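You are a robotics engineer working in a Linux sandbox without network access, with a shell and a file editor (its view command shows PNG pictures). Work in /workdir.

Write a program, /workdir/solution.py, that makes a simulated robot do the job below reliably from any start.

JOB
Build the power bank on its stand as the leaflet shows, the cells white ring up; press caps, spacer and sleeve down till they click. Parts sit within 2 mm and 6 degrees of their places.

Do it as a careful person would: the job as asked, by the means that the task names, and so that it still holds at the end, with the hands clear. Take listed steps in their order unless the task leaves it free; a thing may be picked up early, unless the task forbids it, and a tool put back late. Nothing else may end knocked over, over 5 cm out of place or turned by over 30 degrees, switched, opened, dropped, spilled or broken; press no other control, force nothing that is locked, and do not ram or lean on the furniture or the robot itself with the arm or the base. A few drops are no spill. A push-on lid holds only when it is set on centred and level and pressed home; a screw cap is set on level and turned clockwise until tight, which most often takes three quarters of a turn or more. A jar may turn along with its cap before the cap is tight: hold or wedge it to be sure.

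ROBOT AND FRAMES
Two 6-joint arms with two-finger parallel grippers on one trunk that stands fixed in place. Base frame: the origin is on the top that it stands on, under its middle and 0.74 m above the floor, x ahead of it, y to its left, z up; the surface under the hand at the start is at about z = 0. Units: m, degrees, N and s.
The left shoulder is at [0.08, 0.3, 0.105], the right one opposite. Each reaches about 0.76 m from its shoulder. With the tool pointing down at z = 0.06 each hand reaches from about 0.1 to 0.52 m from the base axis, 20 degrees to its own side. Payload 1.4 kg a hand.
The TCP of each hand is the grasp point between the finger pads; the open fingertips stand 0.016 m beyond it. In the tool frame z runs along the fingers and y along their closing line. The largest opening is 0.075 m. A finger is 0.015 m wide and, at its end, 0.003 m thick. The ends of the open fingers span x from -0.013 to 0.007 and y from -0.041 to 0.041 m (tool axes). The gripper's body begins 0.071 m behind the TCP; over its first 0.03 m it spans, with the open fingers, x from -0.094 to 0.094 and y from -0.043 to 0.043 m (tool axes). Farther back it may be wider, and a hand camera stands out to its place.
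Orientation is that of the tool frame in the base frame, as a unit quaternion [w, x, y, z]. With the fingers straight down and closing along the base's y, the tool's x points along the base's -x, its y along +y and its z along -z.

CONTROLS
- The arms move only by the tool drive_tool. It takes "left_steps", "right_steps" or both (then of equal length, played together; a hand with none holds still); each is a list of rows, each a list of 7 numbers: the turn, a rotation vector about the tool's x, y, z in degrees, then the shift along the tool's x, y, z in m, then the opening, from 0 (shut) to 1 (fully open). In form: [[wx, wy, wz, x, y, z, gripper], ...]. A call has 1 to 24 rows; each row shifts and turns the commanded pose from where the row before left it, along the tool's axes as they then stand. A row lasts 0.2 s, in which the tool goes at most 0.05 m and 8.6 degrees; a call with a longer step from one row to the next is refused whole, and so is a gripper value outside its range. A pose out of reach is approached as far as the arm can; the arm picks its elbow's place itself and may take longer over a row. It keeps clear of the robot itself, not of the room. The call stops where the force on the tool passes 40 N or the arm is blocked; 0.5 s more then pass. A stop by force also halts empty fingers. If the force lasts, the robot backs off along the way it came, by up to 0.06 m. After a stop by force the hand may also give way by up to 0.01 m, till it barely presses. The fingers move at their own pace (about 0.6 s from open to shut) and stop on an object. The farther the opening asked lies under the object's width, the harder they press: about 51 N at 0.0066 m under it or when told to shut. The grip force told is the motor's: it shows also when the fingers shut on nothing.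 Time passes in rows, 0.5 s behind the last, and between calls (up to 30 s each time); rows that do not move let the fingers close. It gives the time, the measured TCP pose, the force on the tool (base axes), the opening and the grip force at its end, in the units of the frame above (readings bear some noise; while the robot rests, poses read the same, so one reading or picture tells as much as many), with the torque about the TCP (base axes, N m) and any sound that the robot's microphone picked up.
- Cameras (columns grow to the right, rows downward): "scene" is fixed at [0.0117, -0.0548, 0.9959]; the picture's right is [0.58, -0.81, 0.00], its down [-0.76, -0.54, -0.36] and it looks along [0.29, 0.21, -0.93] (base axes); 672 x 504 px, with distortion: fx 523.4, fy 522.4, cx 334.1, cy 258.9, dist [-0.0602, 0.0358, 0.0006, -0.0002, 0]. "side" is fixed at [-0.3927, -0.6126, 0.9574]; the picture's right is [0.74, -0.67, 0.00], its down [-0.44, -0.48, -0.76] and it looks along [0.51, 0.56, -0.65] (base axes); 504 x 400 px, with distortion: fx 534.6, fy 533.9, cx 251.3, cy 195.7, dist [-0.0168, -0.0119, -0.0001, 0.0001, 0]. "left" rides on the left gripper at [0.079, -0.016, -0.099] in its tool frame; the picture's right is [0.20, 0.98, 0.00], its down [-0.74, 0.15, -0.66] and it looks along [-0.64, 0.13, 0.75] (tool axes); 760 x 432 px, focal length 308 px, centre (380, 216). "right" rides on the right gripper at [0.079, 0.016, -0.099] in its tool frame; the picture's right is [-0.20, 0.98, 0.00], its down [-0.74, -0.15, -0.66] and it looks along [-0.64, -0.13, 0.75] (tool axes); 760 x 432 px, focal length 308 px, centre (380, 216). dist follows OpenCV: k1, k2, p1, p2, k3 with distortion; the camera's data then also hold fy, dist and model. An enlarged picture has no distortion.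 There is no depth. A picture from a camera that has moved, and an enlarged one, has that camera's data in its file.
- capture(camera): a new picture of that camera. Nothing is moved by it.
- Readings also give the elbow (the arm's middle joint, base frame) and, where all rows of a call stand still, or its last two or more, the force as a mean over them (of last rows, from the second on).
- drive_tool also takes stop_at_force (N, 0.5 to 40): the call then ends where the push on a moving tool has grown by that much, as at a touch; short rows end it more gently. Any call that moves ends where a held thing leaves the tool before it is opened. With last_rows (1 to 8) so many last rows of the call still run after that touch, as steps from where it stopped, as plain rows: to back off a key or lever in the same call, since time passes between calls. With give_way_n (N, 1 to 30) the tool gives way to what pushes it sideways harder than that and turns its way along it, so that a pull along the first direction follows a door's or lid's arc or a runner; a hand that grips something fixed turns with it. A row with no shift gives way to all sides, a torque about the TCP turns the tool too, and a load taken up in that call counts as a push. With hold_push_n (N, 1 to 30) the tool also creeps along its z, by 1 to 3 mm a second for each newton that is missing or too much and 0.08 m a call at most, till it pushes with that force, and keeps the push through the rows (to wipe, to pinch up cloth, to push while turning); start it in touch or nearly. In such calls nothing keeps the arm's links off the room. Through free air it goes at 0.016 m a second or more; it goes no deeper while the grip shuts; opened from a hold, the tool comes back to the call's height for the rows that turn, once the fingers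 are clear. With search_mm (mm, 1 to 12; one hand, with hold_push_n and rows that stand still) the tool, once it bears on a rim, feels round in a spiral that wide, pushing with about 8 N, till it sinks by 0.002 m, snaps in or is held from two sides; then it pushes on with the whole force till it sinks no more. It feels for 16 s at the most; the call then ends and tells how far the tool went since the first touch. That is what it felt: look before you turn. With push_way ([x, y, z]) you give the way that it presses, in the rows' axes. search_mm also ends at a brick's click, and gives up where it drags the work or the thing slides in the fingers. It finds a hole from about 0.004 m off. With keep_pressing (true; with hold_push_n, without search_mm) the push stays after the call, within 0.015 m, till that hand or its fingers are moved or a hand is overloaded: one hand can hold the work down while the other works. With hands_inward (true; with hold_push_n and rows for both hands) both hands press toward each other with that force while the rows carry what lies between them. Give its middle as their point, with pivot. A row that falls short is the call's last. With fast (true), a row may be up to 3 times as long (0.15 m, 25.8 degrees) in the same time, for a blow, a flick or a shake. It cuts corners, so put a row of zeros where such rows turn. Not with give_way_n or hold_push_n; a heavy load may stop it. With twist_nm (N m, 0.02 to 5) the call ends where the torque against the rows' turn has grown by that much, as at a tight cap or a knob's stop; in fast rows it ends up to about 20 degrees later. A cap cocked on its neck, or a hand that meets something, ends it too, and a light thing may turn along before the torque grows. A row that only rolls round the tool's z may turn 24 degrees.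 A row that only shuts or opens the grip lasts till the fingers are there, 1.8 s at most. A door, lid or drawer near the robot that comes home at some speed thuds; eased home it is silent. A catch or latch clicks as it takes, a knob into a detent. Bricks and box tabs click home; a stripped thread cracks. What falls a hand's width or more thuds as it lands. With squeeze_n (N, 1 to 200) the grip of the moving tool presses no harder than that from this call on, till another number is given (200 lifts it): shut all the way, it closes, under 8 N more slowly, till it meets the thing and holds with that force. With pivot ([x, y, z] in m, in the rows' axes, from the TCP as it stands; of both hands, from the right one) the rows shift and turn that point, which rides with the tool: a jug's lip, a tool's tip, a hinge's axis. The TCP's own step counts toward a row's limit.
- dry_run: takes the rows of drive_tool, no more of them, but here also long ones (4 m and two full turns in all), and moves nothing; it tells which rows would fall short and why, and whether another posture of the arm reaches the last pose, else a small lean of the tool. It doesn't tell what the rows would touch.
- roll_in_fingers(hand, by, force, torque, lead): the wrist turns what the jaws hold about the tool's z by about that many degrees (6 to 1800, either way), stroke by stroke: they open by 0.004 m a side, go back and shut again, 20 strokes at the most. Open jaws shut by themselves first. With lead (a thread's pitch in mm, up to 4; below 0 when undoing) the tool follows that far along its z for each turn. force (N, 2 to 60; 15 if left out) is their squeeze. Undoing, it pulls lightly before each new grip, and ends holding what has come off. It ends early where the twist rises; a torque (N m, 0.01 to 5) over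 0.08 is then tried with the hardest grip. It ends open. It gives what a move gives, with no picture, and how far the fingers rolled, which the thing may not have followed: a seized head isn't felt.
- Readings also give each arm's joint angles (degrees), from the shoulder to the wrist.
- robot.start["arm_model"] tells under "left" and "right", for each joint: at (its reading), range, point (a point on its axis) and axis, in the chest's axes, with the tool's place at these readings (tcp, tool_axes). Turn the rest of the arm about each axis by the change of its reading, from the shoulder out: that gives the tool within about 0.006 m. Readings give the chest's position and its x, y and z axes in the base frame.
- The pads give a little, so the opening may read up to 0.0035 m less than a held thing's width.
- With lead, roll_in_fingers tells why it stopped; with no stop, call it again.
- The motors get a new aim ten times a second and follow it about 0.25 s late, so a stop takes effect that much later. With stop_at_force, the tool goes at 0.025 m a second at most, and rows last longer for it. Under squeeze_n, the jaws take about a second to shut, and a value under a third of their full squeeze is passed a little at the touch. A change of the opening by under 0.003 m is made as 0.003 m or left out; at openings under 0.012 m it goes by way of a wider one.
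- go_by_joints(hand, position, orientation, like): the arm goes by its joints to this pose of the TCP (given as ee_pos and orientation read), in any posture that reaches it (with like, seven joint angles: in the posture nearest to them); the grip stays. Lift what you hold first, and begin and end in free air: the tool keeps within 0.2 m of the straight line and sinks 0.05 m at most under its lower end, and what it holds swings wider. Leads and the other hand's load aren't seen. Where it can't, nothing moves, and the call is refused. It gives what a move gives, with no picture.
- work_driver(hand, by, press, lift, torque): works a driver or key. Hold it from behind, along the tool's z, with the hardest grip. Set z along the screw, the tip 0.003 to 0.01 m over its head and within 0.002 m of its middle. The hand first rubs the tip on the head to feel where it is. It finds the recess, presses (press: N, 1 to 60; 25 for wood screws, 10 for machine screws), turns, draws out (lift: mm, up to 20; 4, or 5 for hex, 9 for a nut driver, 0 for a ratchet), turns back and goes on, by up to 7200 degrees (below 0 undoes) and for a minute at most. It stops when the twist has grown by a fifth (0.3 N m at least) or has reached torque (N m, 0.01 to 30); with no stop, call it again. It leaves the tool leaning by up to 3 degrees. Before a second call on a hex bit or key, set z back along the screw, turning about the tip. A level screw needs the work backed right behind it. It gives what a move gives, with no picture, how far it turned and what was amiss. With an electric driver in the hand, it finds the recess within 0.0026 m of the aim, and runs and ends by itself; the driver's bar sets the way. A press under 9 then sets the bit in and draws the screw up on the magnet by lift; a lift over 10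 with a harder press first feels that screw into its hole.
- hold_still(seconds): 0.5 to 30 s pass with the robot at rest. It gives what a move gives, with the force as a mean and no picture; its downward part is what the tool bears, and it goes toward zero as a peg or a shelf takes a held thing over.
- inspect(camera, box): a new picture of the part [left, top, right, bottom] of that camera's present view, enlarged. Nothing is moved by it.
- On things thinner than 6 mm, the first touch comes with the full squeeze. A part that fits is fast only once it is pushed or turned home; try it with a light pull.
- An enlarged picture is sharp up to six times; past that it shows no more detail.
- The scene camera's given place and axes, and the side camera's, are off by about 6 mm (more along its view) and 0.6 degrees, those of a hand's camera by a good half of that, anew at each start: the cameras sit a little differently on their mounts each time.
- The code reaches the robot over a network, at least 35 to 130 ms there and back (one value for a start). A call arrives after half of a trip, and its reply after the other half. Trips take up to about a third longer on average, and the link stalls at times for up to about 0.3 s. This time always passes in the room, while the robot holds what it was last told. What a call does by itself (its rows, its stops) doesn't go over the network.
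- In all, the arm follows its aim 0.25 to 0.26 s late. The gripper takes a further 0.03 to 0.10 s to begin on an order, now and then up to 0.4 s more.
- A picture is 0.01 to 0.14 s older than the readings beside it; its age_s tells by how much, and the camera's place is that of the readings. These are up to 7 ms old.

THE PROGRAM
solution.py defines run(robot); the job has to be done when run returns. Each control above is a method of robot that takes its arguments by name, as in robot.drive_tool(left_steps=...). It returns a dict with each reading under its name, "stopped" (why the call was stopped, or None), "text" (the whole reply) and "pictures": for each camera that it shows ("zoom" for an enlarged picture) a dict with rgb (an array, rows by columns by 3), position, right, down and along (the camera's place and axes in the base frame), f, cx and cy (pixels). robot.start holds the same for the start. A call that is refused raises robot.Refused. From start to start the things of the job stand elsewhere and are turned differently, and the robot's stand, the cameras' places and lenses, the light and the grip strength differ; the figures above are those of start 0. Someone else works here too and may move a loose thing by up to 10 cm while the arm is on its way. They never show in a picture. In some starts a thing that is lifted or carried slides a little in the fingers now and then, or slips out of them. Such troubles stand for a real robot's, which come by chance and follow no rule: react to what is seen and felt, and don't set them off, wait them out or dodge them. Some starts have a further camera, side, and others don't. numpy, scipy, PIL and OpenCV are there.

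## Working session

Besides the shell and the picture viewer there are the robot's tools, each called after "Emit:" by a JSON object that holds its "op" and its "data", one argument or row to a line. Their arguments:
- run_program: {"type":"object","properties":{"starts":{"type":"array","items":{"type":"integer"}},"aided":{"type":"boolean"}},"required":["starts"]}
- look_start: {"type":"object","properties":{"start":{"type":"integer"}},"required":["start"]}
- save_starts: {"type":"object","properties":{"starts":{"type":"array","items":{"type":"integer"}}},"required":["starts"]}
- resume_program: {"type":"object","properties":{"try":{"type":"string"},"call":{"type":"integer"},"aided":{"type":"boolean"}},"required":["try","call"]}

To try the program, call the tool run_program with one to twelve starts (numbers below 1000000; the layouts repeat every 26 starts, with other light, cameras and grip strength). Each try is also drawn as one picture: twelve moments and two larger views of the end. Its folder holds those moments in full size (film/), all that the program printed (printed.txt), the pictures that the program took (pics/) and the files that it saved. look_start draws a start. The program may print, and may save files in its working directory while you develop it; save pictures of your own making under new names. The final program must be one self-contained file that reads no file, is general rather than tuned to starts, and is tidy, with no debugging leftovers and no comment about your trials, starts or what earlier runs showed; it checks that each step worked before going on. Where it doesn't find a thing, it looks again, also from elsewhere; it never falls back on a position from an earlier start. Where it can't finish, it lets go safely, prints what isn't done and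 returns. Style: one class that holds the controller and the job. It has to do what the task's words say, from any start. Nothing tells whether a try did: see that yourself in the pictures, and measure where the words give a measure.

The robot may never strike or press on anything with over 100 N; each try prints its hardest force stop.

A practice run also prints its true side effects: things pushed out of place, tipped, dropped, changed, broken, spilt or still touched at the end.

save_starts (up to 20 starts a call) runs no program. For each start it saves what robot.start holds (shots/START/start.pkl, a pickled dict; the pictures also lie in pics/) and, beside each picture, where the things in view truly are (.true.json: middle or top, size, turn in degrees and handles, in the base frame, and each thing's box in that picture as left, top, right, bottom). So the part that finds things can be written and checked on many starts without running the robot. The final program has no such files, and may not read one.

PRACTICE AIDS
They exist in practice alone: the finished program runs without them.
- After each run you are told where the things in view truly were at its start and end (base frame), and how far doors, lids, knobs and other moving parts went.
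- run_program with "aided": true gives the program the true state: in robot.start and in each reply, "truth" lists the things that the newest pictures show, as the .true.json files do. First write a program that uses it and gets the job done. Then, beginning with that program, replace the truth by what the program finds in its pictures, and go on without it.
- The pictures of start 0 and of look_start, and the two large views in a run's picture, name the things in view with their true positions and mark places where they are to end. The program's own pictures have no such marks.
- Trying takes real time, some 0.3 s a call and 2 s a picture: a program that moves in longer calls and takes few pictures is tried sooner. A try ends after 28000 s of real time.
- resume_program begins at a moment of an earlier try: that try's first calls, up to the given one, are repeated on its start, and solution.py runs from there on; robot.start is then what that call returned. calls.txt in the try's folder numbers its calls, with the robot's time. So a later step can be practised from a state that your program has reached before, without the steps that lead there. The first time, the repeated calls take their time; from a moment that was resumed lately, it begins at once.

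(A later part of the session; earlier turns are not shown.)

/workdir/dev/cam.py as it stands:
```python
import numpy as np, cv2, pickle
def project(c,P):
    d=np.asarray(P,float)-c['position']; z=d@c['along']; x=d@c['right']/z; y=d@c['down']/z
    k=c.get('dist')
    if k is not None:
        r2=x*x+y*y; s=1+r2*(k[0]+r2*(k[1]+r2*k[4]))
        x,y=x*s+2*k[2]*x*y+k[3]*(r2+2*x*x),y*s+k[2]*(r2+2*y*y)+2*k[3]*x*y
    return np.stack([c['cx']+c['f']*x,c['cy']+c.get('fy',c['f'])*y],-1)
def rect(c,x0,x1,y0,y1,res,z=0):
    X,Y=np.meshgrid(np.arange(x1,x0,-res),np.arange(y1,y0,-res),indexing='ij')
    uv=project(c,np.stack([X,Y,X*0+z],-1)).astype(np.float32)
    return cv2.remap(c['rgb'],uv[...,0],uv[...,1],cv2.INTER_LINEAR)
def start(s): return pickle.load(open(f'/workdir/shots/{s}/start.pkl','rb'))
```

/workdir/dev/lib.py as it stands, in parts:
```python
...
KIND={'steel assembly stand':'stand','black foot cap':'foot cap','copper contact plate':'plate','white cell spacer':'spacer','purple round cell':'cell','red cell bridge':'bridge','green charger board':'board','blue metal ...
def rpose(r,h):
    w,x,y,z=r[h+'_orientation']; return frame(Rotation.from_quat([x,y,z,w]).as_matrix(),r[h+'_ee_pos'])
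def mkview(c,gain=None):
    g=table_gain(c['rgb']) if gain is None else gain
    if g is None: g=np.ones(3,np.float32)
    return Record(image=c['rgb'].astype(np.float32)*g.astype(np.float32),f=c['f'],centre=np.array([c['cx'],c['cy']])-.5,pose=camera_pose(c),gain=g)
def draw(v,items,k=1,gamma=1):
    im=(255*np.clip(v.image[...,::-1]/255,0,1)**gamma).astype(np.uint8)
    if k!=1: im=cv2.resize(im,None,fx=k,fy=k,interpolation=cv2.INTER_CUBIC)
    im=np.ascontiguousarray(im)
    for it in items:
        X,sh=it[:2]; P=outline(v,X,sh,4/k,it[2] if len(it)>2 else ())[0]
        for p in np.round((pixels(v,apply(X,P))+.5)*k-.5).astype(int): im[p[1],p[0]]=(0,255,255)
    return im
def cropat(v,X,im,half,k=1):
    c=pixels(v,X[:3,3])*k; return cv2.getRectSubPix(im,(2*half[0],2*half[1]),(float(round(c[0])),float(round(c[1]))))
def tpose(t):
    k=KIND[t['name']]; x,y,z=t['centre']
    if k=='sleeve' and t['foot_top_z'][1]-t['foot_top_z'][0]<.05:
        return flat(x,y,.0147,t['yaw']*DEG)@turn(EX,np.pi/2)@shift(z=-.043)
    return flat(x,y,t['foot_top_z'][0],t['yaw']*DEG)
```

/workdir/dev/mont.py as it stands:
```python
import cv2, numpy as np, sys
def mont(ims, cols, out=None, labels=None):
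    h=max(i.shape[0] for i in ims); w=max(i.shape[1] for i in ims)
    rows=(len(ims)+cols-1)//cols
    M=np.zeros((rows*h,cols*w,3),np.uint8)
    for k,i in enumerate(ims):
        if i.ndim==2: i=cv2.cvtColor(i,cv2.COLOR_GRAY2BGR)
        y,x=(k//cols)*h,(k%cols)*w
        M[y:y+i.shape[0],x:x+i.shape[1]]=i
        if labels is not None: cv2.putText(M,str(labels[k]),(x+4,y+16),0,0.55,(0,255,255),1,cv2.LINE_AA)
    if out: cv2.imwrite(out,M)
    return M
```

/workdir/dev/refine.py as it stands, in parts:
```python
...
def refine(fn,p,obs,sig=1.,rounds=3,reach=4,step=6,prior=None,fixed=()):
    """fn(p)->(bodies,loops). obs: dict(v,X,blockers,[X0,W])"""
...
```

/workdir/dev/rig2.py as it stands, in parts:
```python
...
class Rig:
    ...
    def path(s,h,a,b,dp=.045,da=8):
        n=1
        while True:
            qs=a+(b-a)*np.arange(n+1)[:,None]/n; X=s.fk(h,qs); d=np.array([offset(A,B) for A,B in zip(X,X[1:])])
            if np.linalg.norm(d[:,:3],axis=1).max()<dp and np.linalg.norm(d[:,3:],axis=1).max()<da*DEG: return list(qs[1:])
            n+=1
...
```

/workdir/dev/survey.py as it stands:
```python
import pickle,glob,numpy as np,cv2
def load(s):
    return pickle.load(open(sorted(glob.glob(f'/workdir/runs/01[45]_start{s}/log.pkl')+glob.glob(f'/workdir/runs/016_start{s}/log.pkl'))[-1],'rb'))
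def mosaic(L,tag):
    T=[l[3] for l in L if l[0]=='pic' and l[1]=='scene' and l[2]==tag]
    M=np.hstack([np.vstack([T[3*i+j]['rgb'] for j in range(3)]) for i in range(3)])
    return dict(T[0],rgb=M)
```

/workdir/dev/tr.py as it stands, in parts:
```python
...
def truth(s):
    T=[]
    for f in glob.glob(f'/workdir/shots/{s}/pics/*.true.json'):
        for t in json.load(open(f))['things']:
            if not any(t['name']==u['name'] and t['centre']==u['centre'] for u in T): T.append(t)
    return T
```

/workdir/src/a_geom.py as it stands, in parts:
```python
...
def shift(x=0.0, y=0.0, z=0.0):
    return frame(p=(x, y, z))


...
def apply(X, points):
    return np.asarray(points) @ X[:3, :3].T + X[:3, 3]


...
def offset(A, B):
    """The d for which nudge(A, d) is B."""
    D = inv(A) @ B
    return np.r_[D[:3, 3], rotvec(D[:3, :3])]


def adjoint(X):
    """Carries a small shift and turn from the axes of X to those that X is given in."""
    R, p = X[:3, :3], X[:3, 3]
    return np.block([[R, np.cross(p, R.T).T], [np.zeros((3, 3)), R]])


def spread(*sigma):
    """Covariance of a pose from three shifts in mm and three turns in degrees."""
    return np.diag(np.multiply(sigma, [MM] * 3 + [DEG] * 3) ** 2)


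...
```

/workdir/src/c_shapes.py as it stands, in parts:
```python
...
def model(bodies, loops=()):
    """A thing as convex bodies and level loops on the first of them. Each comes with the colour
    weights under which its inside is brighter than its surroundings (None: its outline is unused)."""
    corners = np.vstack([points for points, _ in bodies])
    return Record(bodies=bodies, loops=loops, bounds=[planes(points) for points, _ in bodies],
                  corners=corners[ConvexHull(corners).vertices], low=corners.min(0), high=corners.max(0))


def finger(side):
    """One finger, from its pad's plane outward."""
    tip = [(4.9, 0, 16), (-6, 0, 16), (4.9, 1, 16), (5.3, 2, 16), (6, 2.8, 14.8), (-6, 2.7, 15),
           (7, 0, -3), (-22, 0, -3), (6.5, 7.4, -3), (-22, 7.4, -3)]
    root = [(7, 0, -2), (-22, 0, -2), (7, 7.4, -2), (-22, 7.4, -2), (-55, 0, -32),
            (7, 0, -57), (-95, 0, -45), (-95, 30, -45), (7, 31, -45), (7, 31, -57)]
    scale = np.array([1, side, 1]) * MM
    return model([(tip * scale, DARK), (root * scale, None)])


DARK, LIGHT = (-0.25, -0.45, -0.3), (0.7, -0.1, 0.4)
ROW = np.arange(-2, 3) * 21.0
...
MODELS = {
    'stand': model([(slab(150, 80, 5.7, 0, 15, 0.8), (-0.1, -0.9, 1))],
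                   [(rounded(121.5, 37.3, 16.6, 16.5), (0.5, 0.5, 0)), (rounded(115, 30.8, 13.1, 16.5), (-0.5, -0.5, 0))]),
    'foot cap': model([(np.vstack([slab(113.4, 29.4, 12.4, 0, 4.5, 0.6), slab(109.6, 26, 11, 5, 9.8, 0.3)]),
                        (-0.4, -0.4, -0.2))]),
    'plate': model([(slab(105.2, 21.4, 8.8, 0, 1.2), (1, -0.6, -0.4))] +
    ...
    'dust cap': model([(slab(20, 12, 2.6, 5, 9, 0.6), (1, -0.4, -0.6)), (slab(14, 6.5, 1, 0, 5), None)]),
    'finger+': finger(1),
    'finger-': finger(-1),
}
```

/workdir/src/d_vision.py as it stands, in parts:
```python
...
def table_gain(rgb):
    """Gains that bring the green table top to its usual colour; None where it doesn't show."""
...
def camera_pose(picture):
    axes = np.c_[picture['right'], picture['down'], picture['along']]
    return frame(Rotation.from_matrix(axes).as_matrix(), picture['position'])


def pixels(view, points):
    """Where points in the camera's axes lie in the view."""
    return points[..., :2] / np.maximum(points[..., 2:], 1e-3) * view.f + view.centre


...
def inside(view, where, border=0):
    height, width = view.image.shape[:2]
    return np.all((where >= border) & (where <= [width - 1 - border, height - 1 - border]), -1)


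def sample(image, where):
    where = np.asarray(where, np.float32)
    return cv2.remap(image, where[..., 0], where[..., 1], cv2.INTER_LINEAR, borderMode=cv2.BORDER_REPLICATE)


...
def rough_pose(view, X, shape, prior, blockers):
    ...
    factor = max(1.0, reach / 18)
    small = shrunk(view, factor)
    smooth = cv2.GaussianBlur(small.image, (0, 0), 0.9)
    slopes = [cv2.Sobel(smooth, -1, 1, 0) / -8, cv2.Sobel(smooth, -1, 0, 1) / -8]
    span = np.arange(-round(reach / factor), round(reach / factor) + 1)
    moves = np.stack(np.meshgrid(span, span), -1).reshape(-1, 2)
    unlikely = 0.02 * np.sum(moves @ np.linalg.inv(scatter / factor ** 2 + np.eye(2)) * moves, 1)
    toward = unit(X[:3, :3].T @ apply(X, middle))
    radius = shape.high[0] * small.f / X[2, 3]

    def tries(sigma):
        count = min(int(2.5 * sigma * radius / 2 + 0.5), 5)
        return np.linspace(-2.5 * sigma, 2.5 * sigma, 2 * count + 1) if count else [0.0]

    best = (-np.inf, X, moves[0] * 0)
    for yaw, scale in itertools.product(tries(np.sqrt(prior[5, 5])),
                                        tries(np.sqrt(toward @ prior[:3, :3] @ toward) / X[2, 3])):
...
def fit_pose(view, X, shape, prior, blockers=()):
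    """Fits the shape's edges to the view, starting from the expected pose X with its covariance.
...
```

View /workdir/v/a.png

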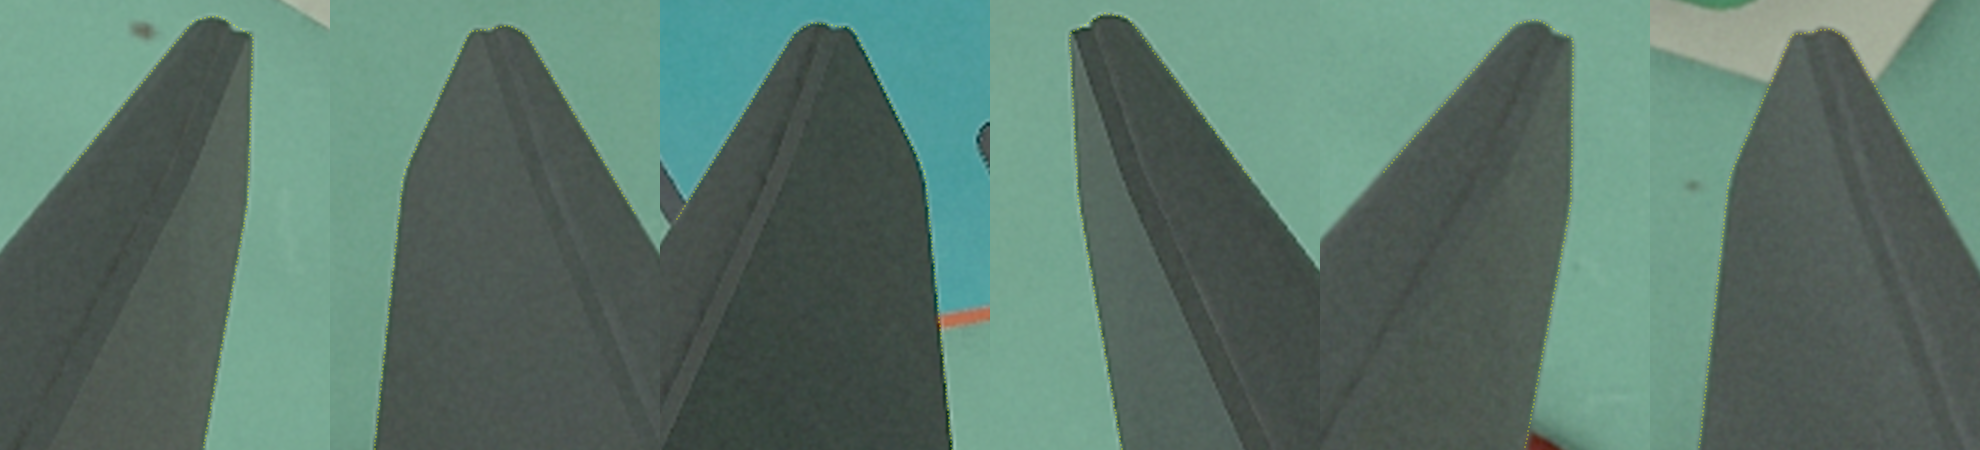

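```bash
cd /workdir; python3 - <<'E'
s=open('src/c_shapes.py').read()
a=s.index('def finger(side)'); b=s.index('DARK, LIGHT')
s=s[:a]+'''def jaws(width):
    """Both fingers in the tool's axes."""
    tip = [(5.8, 0, 16), (-4.6, 0, 16), (7, 1.7, 15.4), (6.8, 2.73, 15), (-4.6, 2, 15.4),
           (5, 0, -3), (-21.3, 0, -3), (6.8, 5.9, -3), (-19, 4, -3)]
    root = [(7.5, 0, -2), (-21, 0, -2), (7.5, 6.5, -2), (-21, 6.5, -2), (-55, 0, -32),
            (7.5, 0, -57), (-95, 0, -45), (-95, 30, -45), (7.5, 31, -45), (7.5, 31, -57)]
    return model([((np.array(points) * MM + EY * width / 2) * [1, side, 1], weights)
                  for points, weights in ((tip, DARK), (root, None)) for side in (1, -1)])


'''+s[b:]
s=s.replace("    'finger+': finger(1),\n    'finger-': finger(-1),\n","")
open('src/c_shapes.py','w').write(s)
E
cd dev; cat > /tmp/a.py <<'E'
import sys; sys.path.insert(0,'/workdir/dev')
from refine import *
from cam import start
U=np.array([MM]*3+[DEG]*3)
L=pickle.load(open('../runs/008_start8/log.pkl','rb'))
for l in L:
    if l[0]=='pic' and l[2].startswith('fing'):
        h=l[1]; v=mkview(l[3]); X=inv(v.pose)@rpose(l[4],h); C=adjoint(inv(X))@spread(3.5,3.5,3.5,.1,.1,.1)@adjoint(inv(X)).T
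        f=fit_pose(v,X,jaws(l[4][h+'_width']),C)
        if f: print(h,l[2],l[4][h+'_width'],offset(X,f.pose)/U,round(f.match,2),round(f.share,2),np.sqrt(np.diag(np.linalg.inv(f.information+np.linalg.inv(C))))[:3]/MM)
st=start(25); v=mkview(st['pictures']['left']); X=inv(v.pose)@rpose(st,'left'); C=adjoint(inv(X))@spread(3.5,3.5,3.5,.3,.3,.3)@adjoint(inv(X)).T
f=fit_pose(v,X,jaws(st['left_width']),C); print(offset(X,f.pose)/U,f.match); F=f.pose
L=pickle.load(open('../runs/013_start25/log.pkl','rb')); t=[t for t in truth(25) if 'stand' in t['name']][0]; ims=[]
for l in L:
    if l[0]=='pic':
        v=mkview(l[3]); g=fit_pose(v,F,jaws(0),spread(.3,.3,.3,.1,.1,.1)); print('jaws',offset(F,g.pose)/U,g.match)
        f=fit_pose(v,inv(v.pose)@tpose(t),MODELS['stand'],spread(10,10,10,3,3,3),[(F,jaws(0),1*MM)]); print(l[2],apply(inv(f.pose)@g.pose,[0,0,.016])/MM,f.match,np.sqrt(np.diag(np.linalg.inv(f.information)))/U)
        ims.append(draw(v,[(g.pose,jaws(0)),(f.pose,MODELS['stand'])]))
mont(ims[:2],2,'../v/a.png')
E
time python3 /tmp/a.py
```

```text
left fing1 0.0751 [-5.037 -0.092 -0.456 -0.03  -0.01   0.036] 0.76 1.0 [0.222 0.094 0.401]
left fingz 0.0751 [-5.083 -0.21  -0.353 -0.062 -0.012  0.063] 0.76 1.0 [0.15  0.069 0.283]
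left fing0.6 0.045 [-4.707  0.035 -1.035 -0.014 -0.008  0.01 ] 0.73 1.0 [0.302 0.103 0.532]
left fingz0.6 0.045 [-5.206  0.197 -0.208 -0.048  0.004  0.043] 0.59 1.0 [0.131 0.049 0.208]
left fing0.3 0.023 [-4.368 -0.004 -1.415 -0.01  -0.007  0.007] 0.84 1.0 [0.576 0.163 0.961]
left fingz0.3 0.023 [-4.18  -0.143 -1.477 -0.052  0.001  0.037] 0.69 1.0 [0.217 0.066 0.385]
left fing0 0.0 [-3.178  0.911 -2.231 -0.002 -0.007 -0.   ] 0.4 1.0 [1.966 0.422 2.878]
left fingz0 0.0 [-3.396  0.776 -2.182 -0.014 -0.008 -0.001] 0.33 1.0 [1.916 0.367 2.826]
left fing1 0.0749 [-4.923  0.033 -0.687 -0.032 -0.01   0.037] 0.78 1.0 [0.222 0.094 0.379]
left fingz1 0.0749 [-4.749  0.111  0.157 -0.056 -0.018  0.056] 0.63 1.0 [0.106 0.05  0.195]
right fing1 0.0751 [ 0.916 -0.744  0.279  0.014  0.001 -0.011] 1.0 1.0 [0.157 0.078 0.279]
right fingz 0.0751 [ 0.899 -0.751  0.323  0.027  0.    -0.026] 1.0 1.0 [0.104 0.058 0.187]
right fing0.6 0.045 [ 1.24  -0.583 -0.39  -0.001  0.001  0.002] 0.88 1.0 [0.246 0.099 0.457]
right fingz0.6 0.045 [ 1.103 -0.662  0.173  0.056 -0.001 -0.018] 0.94 1.0 [0.081 0.037 0.154]
right fing0.3 0.023 [ 1.229 -0.741 -0.124  0.006  0.001 -0.001] 1.0 1.0 [0.491 0.159 0.89 ]
right fingz0.3 0.023 [ 1.657 -0.57  -0.773  0.02   0.001 -0.013] 1.0 1.0 [0.169 0.057 0.323]
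right fing0 0.0 [-1.523 -1.221 -0.425  0.002 -0.002  0.   ] 0.6 1.0 [1.726 0.408 2.873]
right fingz0 0.0 [-2.205 -1.385  0.84   0.001  0.002 -0.001] 0.63 1.0 [1.245 0.279 2.145]
right fing1 0.0751 [ 0.907 -0.773  0.193  0.017  0.001 -0.015] 1.0 1.0 [0.157 0.078 0.279]
right fingz1 0.0751 [ 0.893 -0.788  0.359  0.063  0.002 -0.06 ] 1.0 1.0 [0.055 0.041 0.098]
[ 0.67  -1.078  1.124 -0.016  0.012  0.025] 0.5849056603773585
jaws [-0.191 -0.123 -0.1    0.003 -0.004 -0.001] 0.09523809523809523
touch20 [3.835 1.343 9.269] 0.9285714285714286 [1531.074    3.035    0.534    0.888    0.46     0.856]
jaws [-0.162 -0.214 -0.071  0.005 -0.004 -0.001] 0.1111111111111111
touch10 [3.637 1.269 9.23 ] 0.9249146757679181 [1895.111    2.723    0.146    1.327    0.357    0.782]
jaws [-0.221 -0.166 -0.113  0.004 -0.005 -0.002] 0.12698412698412698
touch0 [3.767 1.337 9.222] 0.911864406779661 [1655.752    3.169    1.488    0.784    0.676    0.896]
jaws [-0.207 -0.168 -0.103  0.005 -0.005 -0.002] 0.09523809523809523
touch [2.409 1.391 9.172] 0.9261744966442953 [1682.86     3.225    1.327    0.714    0.634    0.918]
real	0m1.892s
user	0m1.748s
sys	0m0.341s
```

View /workdir/v/a.png

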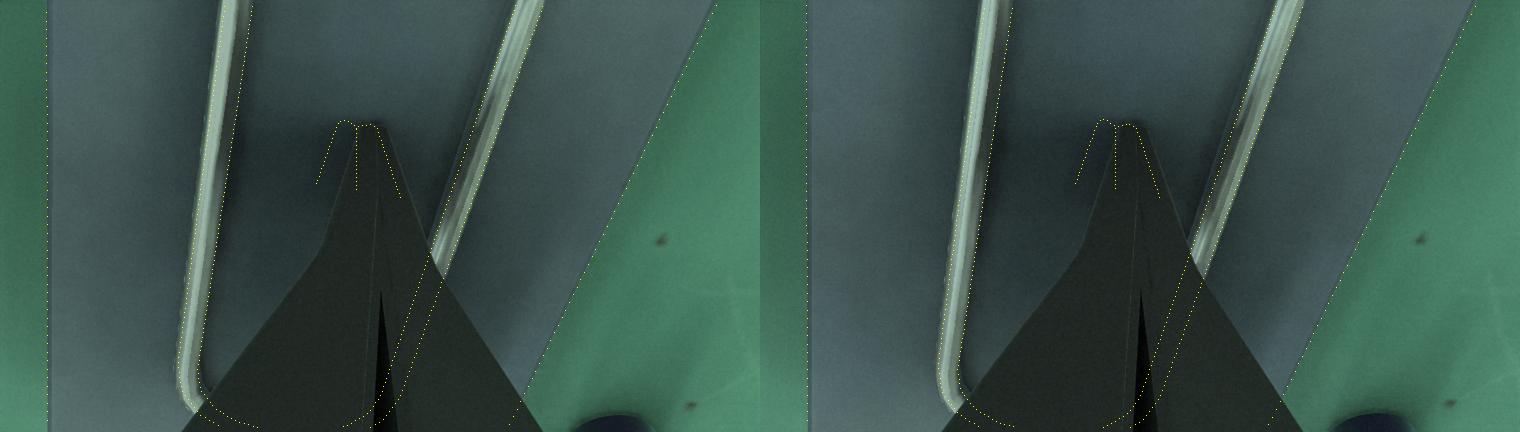

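```bash
cd /workdir; sed -i 's|radius = shape.high\[0\] \* small.f / X\[2, 3\]|radius = (shape.high - shape.low)[:2].max() / 2 * small.f / X[2, 3]|' src/d_vision.py; cd dev; cat > /tmp/a.py <<'E'
import sys; sys.path.insert(0,'/workdir/dev')
from refine import *
from cam import start
from survey import load
U=np.array([MM]*3+[DEG]*3)
def fj(c,r,h,gap=0):
    v=mkview(c); X=inv(v.pose)@rpose(r,h); C=adjoint(inv(X))@spread(3.5,3.5,3.5,.2,.2,.2)@adjoint(inv(X)).T
    f=fit_pose(v,X,jaws(r[h+'_width']+gap*MM),C); return f,offset(X,f.pose)/U
L=pickle.load(open('../runs/008_start8/log.pkl','rb'))
for gap in (0,.3,.6):
  print(gap,[(l[1][0],l[2],fj(l[3],l[4],l[1],gap)[1][[0,2]].round(1).tolist()) for l in L if l[0]=='pic' and l[2] in('fingz1','fingz0.6','fingz0.3')])
for s in range(26,38):
    for h in BASES:
        o=[fj(l[3],l[4],h) for l in load(s) if l[0]=='pic' and l[1]==h and l[2] in('A','B','fing')]
        if min(f.match for f,d in o)<.8 or np.ptp([d[:3] for f,d in o],axis=0).max()>.7: print(s,h,*[(d[:3].round(1).tolist(),round(float(f.match),2)) for f,d in o])
st=start(25); f,d=fj(st['pictures']['left'],st,'left'); print(d,f.match); F=f.pose
L=pickle.load(open('../runs/013_start25/log.pkl','rb')); t=[t for t in truth(25) if 'stand' in t['name']][0]; ims=[]
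for l in L:
    if l[0]=='pic':
        v=mkview(l[3])
        f=fit_pose(v,inv(v.pose)@tpose(t),MODELS['stand'],spread(10,10,10,3,3,3),[(F,jaws(0),1*MM)]); print(l[2],apply(inv(f.pose)@F,[0,0,.016])/MM,f.match)
        ims.append(draw(v,[(F,jaws(0)),(f.pose,MODELS['stand'],[(F,jaws(0),1*MM)])]))
mont(ims[:2],2,'../v/a.png')
E
time python3 /tmp/a.py
```

```text
0 [('l', 'fingz0.6', [-5.0, -0.2]), ('l', 'fingz0.3', [-4.3, -1.3]), ('l', 'fingz1', [-4.9, -0.2]), ('r', 'fingz0.6', [1.1, 0.2]), ('r', 'fingz0.3', [1.6, -0.7]), ('r', 'fingz1', [0.9, 0.4])]
0.3 [('l', 'fingz0.6', [-5.5, 0.6]), ('l', 'fingz0.3', [-5.0, -0.2]), ('l', 'fingz1', [-5.2, 0.3]), ('r', 'fingz0.6', [0.6, 1.0]), ('r', 'fingz0.3', [0.8, 0.6]), ('r', 'fingz1', [0.6, 0.9])]
0.6 [('l', 'fingz0.6', [-6.0, 1.4]), ('l', 'fingz0.3', [-5.9, 1.1]), ('l', 'fingz1', [-5.5, 0.8]), ('r', 'fingz0.6', [0.2, 1.8]), ('r', 'fingz0.3', [0.1, 1.9]), ('r', 'fingz1', [0.3, 1.3])]
26 right ([-3.3, -2.4, -3.8], 1.0) ([-2.7, -2.9, -3.7], 1.0) ([-2.5, -3.0, -3.5], 1.0)
29 left ([-2.4, -1.6, -1.1], 0.83) ([-2.0, -1.3, -0.6], 0.98) ([-1.7, -1.3, 0.0], 1.0)
29 right ([2.7, 2.9, -3.8], 0.71) ([3.1, 2.7, -4.0], 0.76) ([3.5, 2.7, -3.6], 0.78)
30 left ([-5.8, -1.6, -0.8], 0.94) ([-5.2, -1.4, 0.1], 0.94) ([-5.1, -1.3, 0.3], 0.99)
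31 left ([8.8, -5.0, -7.8], 1.0) ([2.9, 0.3, 3.1], 0.57) ([9.3, -4.6, -7.7], 0.84)
31 right ([6.1, -3.4, -1.9], 1.0) ([6.7, -3.6, -1.4], 0.75) ([6.7, -3.6, -1.1], 0.8)
32 left ([-4.8, -0.3, 0.0], 0.94) ([-4.4, 0.2, 0.3], 0.98) ([-4.1, 0.2, 0.8], 1.0)
33 left ([-3.6, 4.0, 6.9], 0.62) ([2.3, 0.4, -1.1], 0.87) ([2.6, 0.4, -0.6], 0.86)
33 right ([-2.4, 2.9, 2.1], 1.0) ([-2.1, 2.9, 2.5], 1.0) ([-2.1, 2.8, 2.8], 1.0)
34 left ([-2.4, -0.9, -1.3], 0.81) ([-2.0, -0.5, -1.1], 0.92) ([-1.8, -0.5, -0.5], 0.98)
34 right ([-1.3, 2.1, -1.1], 1.0) ([-0.8, 2.2, -0.4], 0.98) ([-0.5, 2.2, 0.1], 1.0)
35 left ([-7.6, 3.7, 2.8], 0.98) ([-6.9, 3.9, 3.0], 1.0) ([-6.8, 4.0, 3.7], 1.0)
35 right ([-4.3, 0.6, -1.2], 1.0) ([-4.1, 0.7, -0.7], 1.0) ([-3.7, 0.6, -0.1], 1.0)
37 left ([0.3, -1.0, 0.8], 0.87) ([0.7, -0.8, 1.3], 0.98) ([0.7, -0.8, 1.7], 1.0)
37 right ([-6.7, 0.0, -1.1], 0.76) ([-6.1, -0.6, 0.3], 0.76) ([-5.5, -0.5, 1.3], 0.8)
[ 4.254  0.018 -5.374 -0.113  0.006  0.115] 0.7017543859649122
touch20 [-0.165  2.693 15.642] 0.9111842105263158
touch10 [-0.374  2.704 15.629] 0.9172185430463576
touch0 [-0.266  2.674 15.612] 0.9075907590759076
touch [-1.566  2.646 15.572] 0.8957654723127035
real	0m4.537s
user	0m4.142s
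sys	0m0.698s
```

View /workdir/v/a.png

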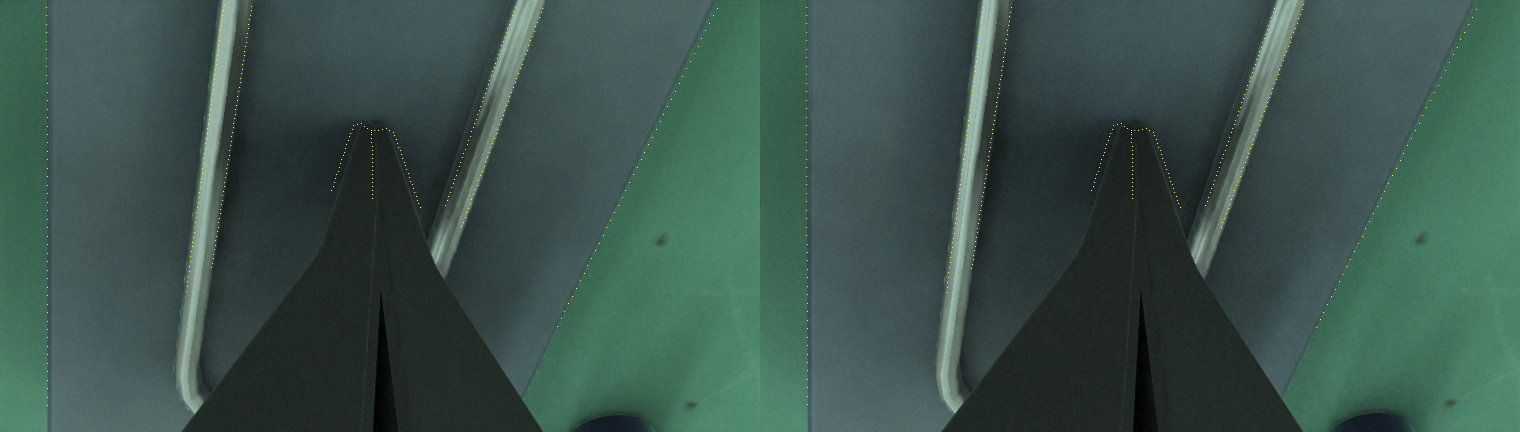

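```bash
cd /workdir; sed -i 's|np.array(points) \* MM + EY \* width / 2)|np.array(points) * MM + EY * (width / 2 + 0.18 * MM))|' src/c_shapes.py
cat >> src/d_vision.py <<'E'


def mosaic(whole, tiles, zoom):
    """One undistorted view from enlarged pictures of the same camera, evened out in brightness."""
    height, width = np.multiply(whole['rgb'].shape[:2], zoom)
    view = Record(image=np.zeros((height, width, 3), np.float32), f=whole['f'] * zoom,
                  centre=np.array([whole['cx'], whole['cy']]) * zoom - 0.5)
    gain = table_gain(whole['rgb'])
    gain = np.ones(3) if gain is None else gain
    for tile in tiles:
        k = view.f / tile['f']
        move = np.c_[np.eye(2) * k, view.centre - k * (np.array([tile['cx'], tile['cy']]) - 0.5)]
        rgb = tile['rgb'].astype(np.float32)
        same = cv2.warpAffine(whole['rgb'], np.c_[np.eye(2) * zoom / k, (0.5 * (zoom - 1) - move[:, 2]) / k],
                              rgb.shape[1::-1], borderMode=cv2.BORDER_REPLICATE)
        rgb *= (gain * np.median((same[::6, ::6] + 1.0) / (rgb[::6, ::6] + 1.0))).astype(np.float32)
        cv2.warpAffine(rgb, move, (int(width), int(height)), view.image, borderMode=cv2.BORDER_TRANSPARENT)
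    return view
E
cd dev; cat >> survey.py <<'E'
def sceneview(s,tag):
    import lib
    L=load(s); T=[l[3] for l in L if l[0]=='pic' and l[1]=='scene' and l[2]==tag]
    # emulate the whole picture from the tiles
    f=T[4]['f']/3; W=dict(T[0],rgb=np.zeros((504,672,3),np.uint8),f=f,cx=334.,cy=259.)
    for t in T:
        k=f/t['f']; im=cv2.GaussianBlur(t['rgb'],(0,0),1); cv2.warpAffine(im,np.c_[np.eye(2)*k,np.array([333.5,258.5])-k*(np.array([t['cx'],t['cy']])-.5)],(672,504),W['rgb'],borderMode=cv2.BORDER_TRANSPARENT)
    v=lib.mosaic(W,T,3); v.pose=lib.camera_pose(T[0]); return v
E
cat > /tmp/a.py <<'E'
import sys; sys.path.insert(0,'/workdir/dev')
from lib import *
from survey import load,sceneview
import collections
col=collections.defaultdict(list); crops=collections.defaultdict(list); ms=collections.defaultdict(list)
PTS={'stand':[(x,y,15) for x in(-60,0,60) for y in(-30,30)],'foot cap':[(x,0,6) for x in(-40,-20,0,20,40)],'plate':[(x,y,1.2) for x in(-31,-10,10,31) for y in(-7,7)],'spacer':[(x,y,22) for x in(-31.5,-10.5,10.5,31.5) for y in(-8.5,8.5)],
 'cell':[(6,0,65),(0,6,65),(-6,0,65),(0,-6,65)],'bridge':[(x,y,10) for x in(-31,-10,10,31) for y in(-7,7)],'board':[(x,y,1.6) for x in(-40,-10,10,40) for y in(-7,7)],'sleeve':[(x,0,z) for x in(-40,40) for z in(20,43,60)],'top cap':[(x,y,7) for x in(-45,-12,12,45) for y in(-8,8)],'dust cap':[(-5,0,9),(5,0,9)]}
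for s in range(26,38):
    views=[sceneview(s,'B')]+[mkview(l[3]) for l in load(s) if l[0]=='pic' and l[1]!='scene' and l[2] in('B',)]
    for vi,v in enumerate(views):
      for t in truth(s):
        if t['name'] not in KIND: continue
        k=KIND[t['name']]; X=inv(v.pose)@tpose(t)
        if X[2,3]<.05 or not inside(v,pixels(v,X[:3,3]),30): continue
        A=adjoint(inv(tpose(t))@shift(*tpose(t)[:3,3])); C=A@(spread(10,10,6,.7,.7,1.5) if vi==0 else spread(12,12,8,2.5,2.5,3))@A.T
        f=fit_pose(v,X,MODELS[k],C)
        if f is None: continue
        if vi==0: ms[k].append(f.match)
        if f.match>.6:
            c=np.median(sample(v.image,pixels(v,apply(f.pose,np.array(PTS[k])*MM))[None])[0],0); col[k].append(c)
            if k=='cell': col['cellside'].append(sample(v.image,pixels(v,apply(f.pose,[[0,0,.025]]))[None])[0,0])
        if vi==0 and len(crops[k])<9: crops[k].append(cropat(v,f.pose,draw(v,[(f.pose,MODELS[k])]),(110,70)))
for k,c in col.items():
    c=np.array(c); r=np.c_[np.log(c[:,0]/c[:,1]),np.log(c[:,2]/c[:,1]),c.max(1)]
    print(k,len(c),np.median(c,0).round(),*[np.percentile(r[:,i],[2,15,50,85,98]).round(2) for i in range(3)],np.sort(ms[k]).round(2)[:12] if k in ms else '')
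mont([c for k in crops for c in (crops[k]+[np.zeros((140,220,3),np.uint8)]*9)[:9]],9,'../v/a.png')
E
time python3 /tmp/a.py
```

```text
stand 20 [ 78.  99. 102.] [-0.25 -0.24 -0.24 -0.22 -0.21] [0.02 0.03 0.04 0.04 0.04] [ 88.58  94.22 102.28 110.12 114.55] [0.28 0.7  0.72 0.76 0.76 0.81 0.81 0.84 0.85 0.87 0.9  0.99]
plate 20 [123.  95.  67.] [0.18 0.24 0.27 0.28 0.29] [-0.37 -0.37 -0.35 -0.33 -0.28] [ 88.59 114.24 123.47 135.17 154.44] [0.12 0.53 0.59 0.66 0.69 0.7  0.86 0.96 1.   1.   1.   1.  ]
cell 88 [180. 208. 198.] [-0.17 -0.16 -0.15 -0.13 -0.12] [-0.07 -0.06 -0.05 -0.03  0.04] [139.92 193.3  207.75 218.09 231.86] [0.17 0.8  0.81 0.81 0.83 0.84 0.87 0.88 0.88 0.89 0.89 0.9 ]
cellside 88 [56. 44. 94.] [-0.15  0.14  0.24  0.28  0.34] [-0.07  0.63  0.74  0.8   0.86] [ 69.1   77.52  94.02 139.93 211.15] 
bridge 15 [132.  47.  40.] [0.89 0.93 1.03 1.17 1.21] [-0.19 -0.17 -0.15 -0.13 -0.12] [110.22 121.47 131.98 142.42 144.35] [0.11 0.44 0.69 0.89 1.   1.   1.   1.   1.   1.   1.   1.  ]
board 16 [33. 77. 49.] [-0.94 -0.89 -0.83 -0.73 -0.61] [-0.49 -0.47 -0.46 -0.42 -0.29] [67.   70.29 77.24 81.62 84.6 ] [0.06 0.22 0.41 0.58 0.6  0.61 0.65 0.85 0.88 0.89 0.99 0.99]
foot cap 16 [30. 35. 34.] [-0.2  -0.19 -0.16 -0.14 -0.14] [-0.08 -0.06 -0.04 -0.02 -0.01] [30.71 32.67 35.43 42.36 48.09] [0.53 0.76 0.88 1.   1.   1.   1.   1.   1.   1.   1.   1.  ]
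spacer 19 [166. 193. 174.] [-0.17 -0.15 -0.14 -0.13 -0.13] [-0.11 -0.11 -0.1  -0.09 -0.09] [176.84 177.69 192.95 200.39 210.79] [0.38 0.73 0.8  0.81 0.82 0.94 0.96 0.96 0.98 0.99 1.   1.  ]
sleeve 23 [ 38.  75. 121.] [-1.   -0.93 -0.71 -0.65 -0.51] [0.01 0.43 0.51 0.53 0.55] [ 46.98  62.95 121.1  150.01 166.92] [0.75 0.82 0.96 0.97 0.98 0.98 0.99 1.   1.   1.   1.   1.  ]
top cap 12 [133. 157. 151.] [-0.18 -0.17 -0.16 -0.16 -0.16] [-0.04 -0.04 -0.04 -0.03 -0.03] [138.75 146.61 156.77 167.29 170.45] [0.42 0.96 0.99 0.99 0.99 1.   1.   1.   1.   1.   1.   1.  ]
dust cap 30 [166. 100.  38.] [0.39 0.45 0.49 0.54 0.55] [-1.09 -1.02 -0.97 -0.92 -0.86] [128.56 150.   165.99 177.99 181.22] [0.91 1.   1.   1.   1.   1.   1.   1.   1.   1.   1.   1.  ]
real	0m17.648s
user	0m21.741s
sys	0m1.191s
```

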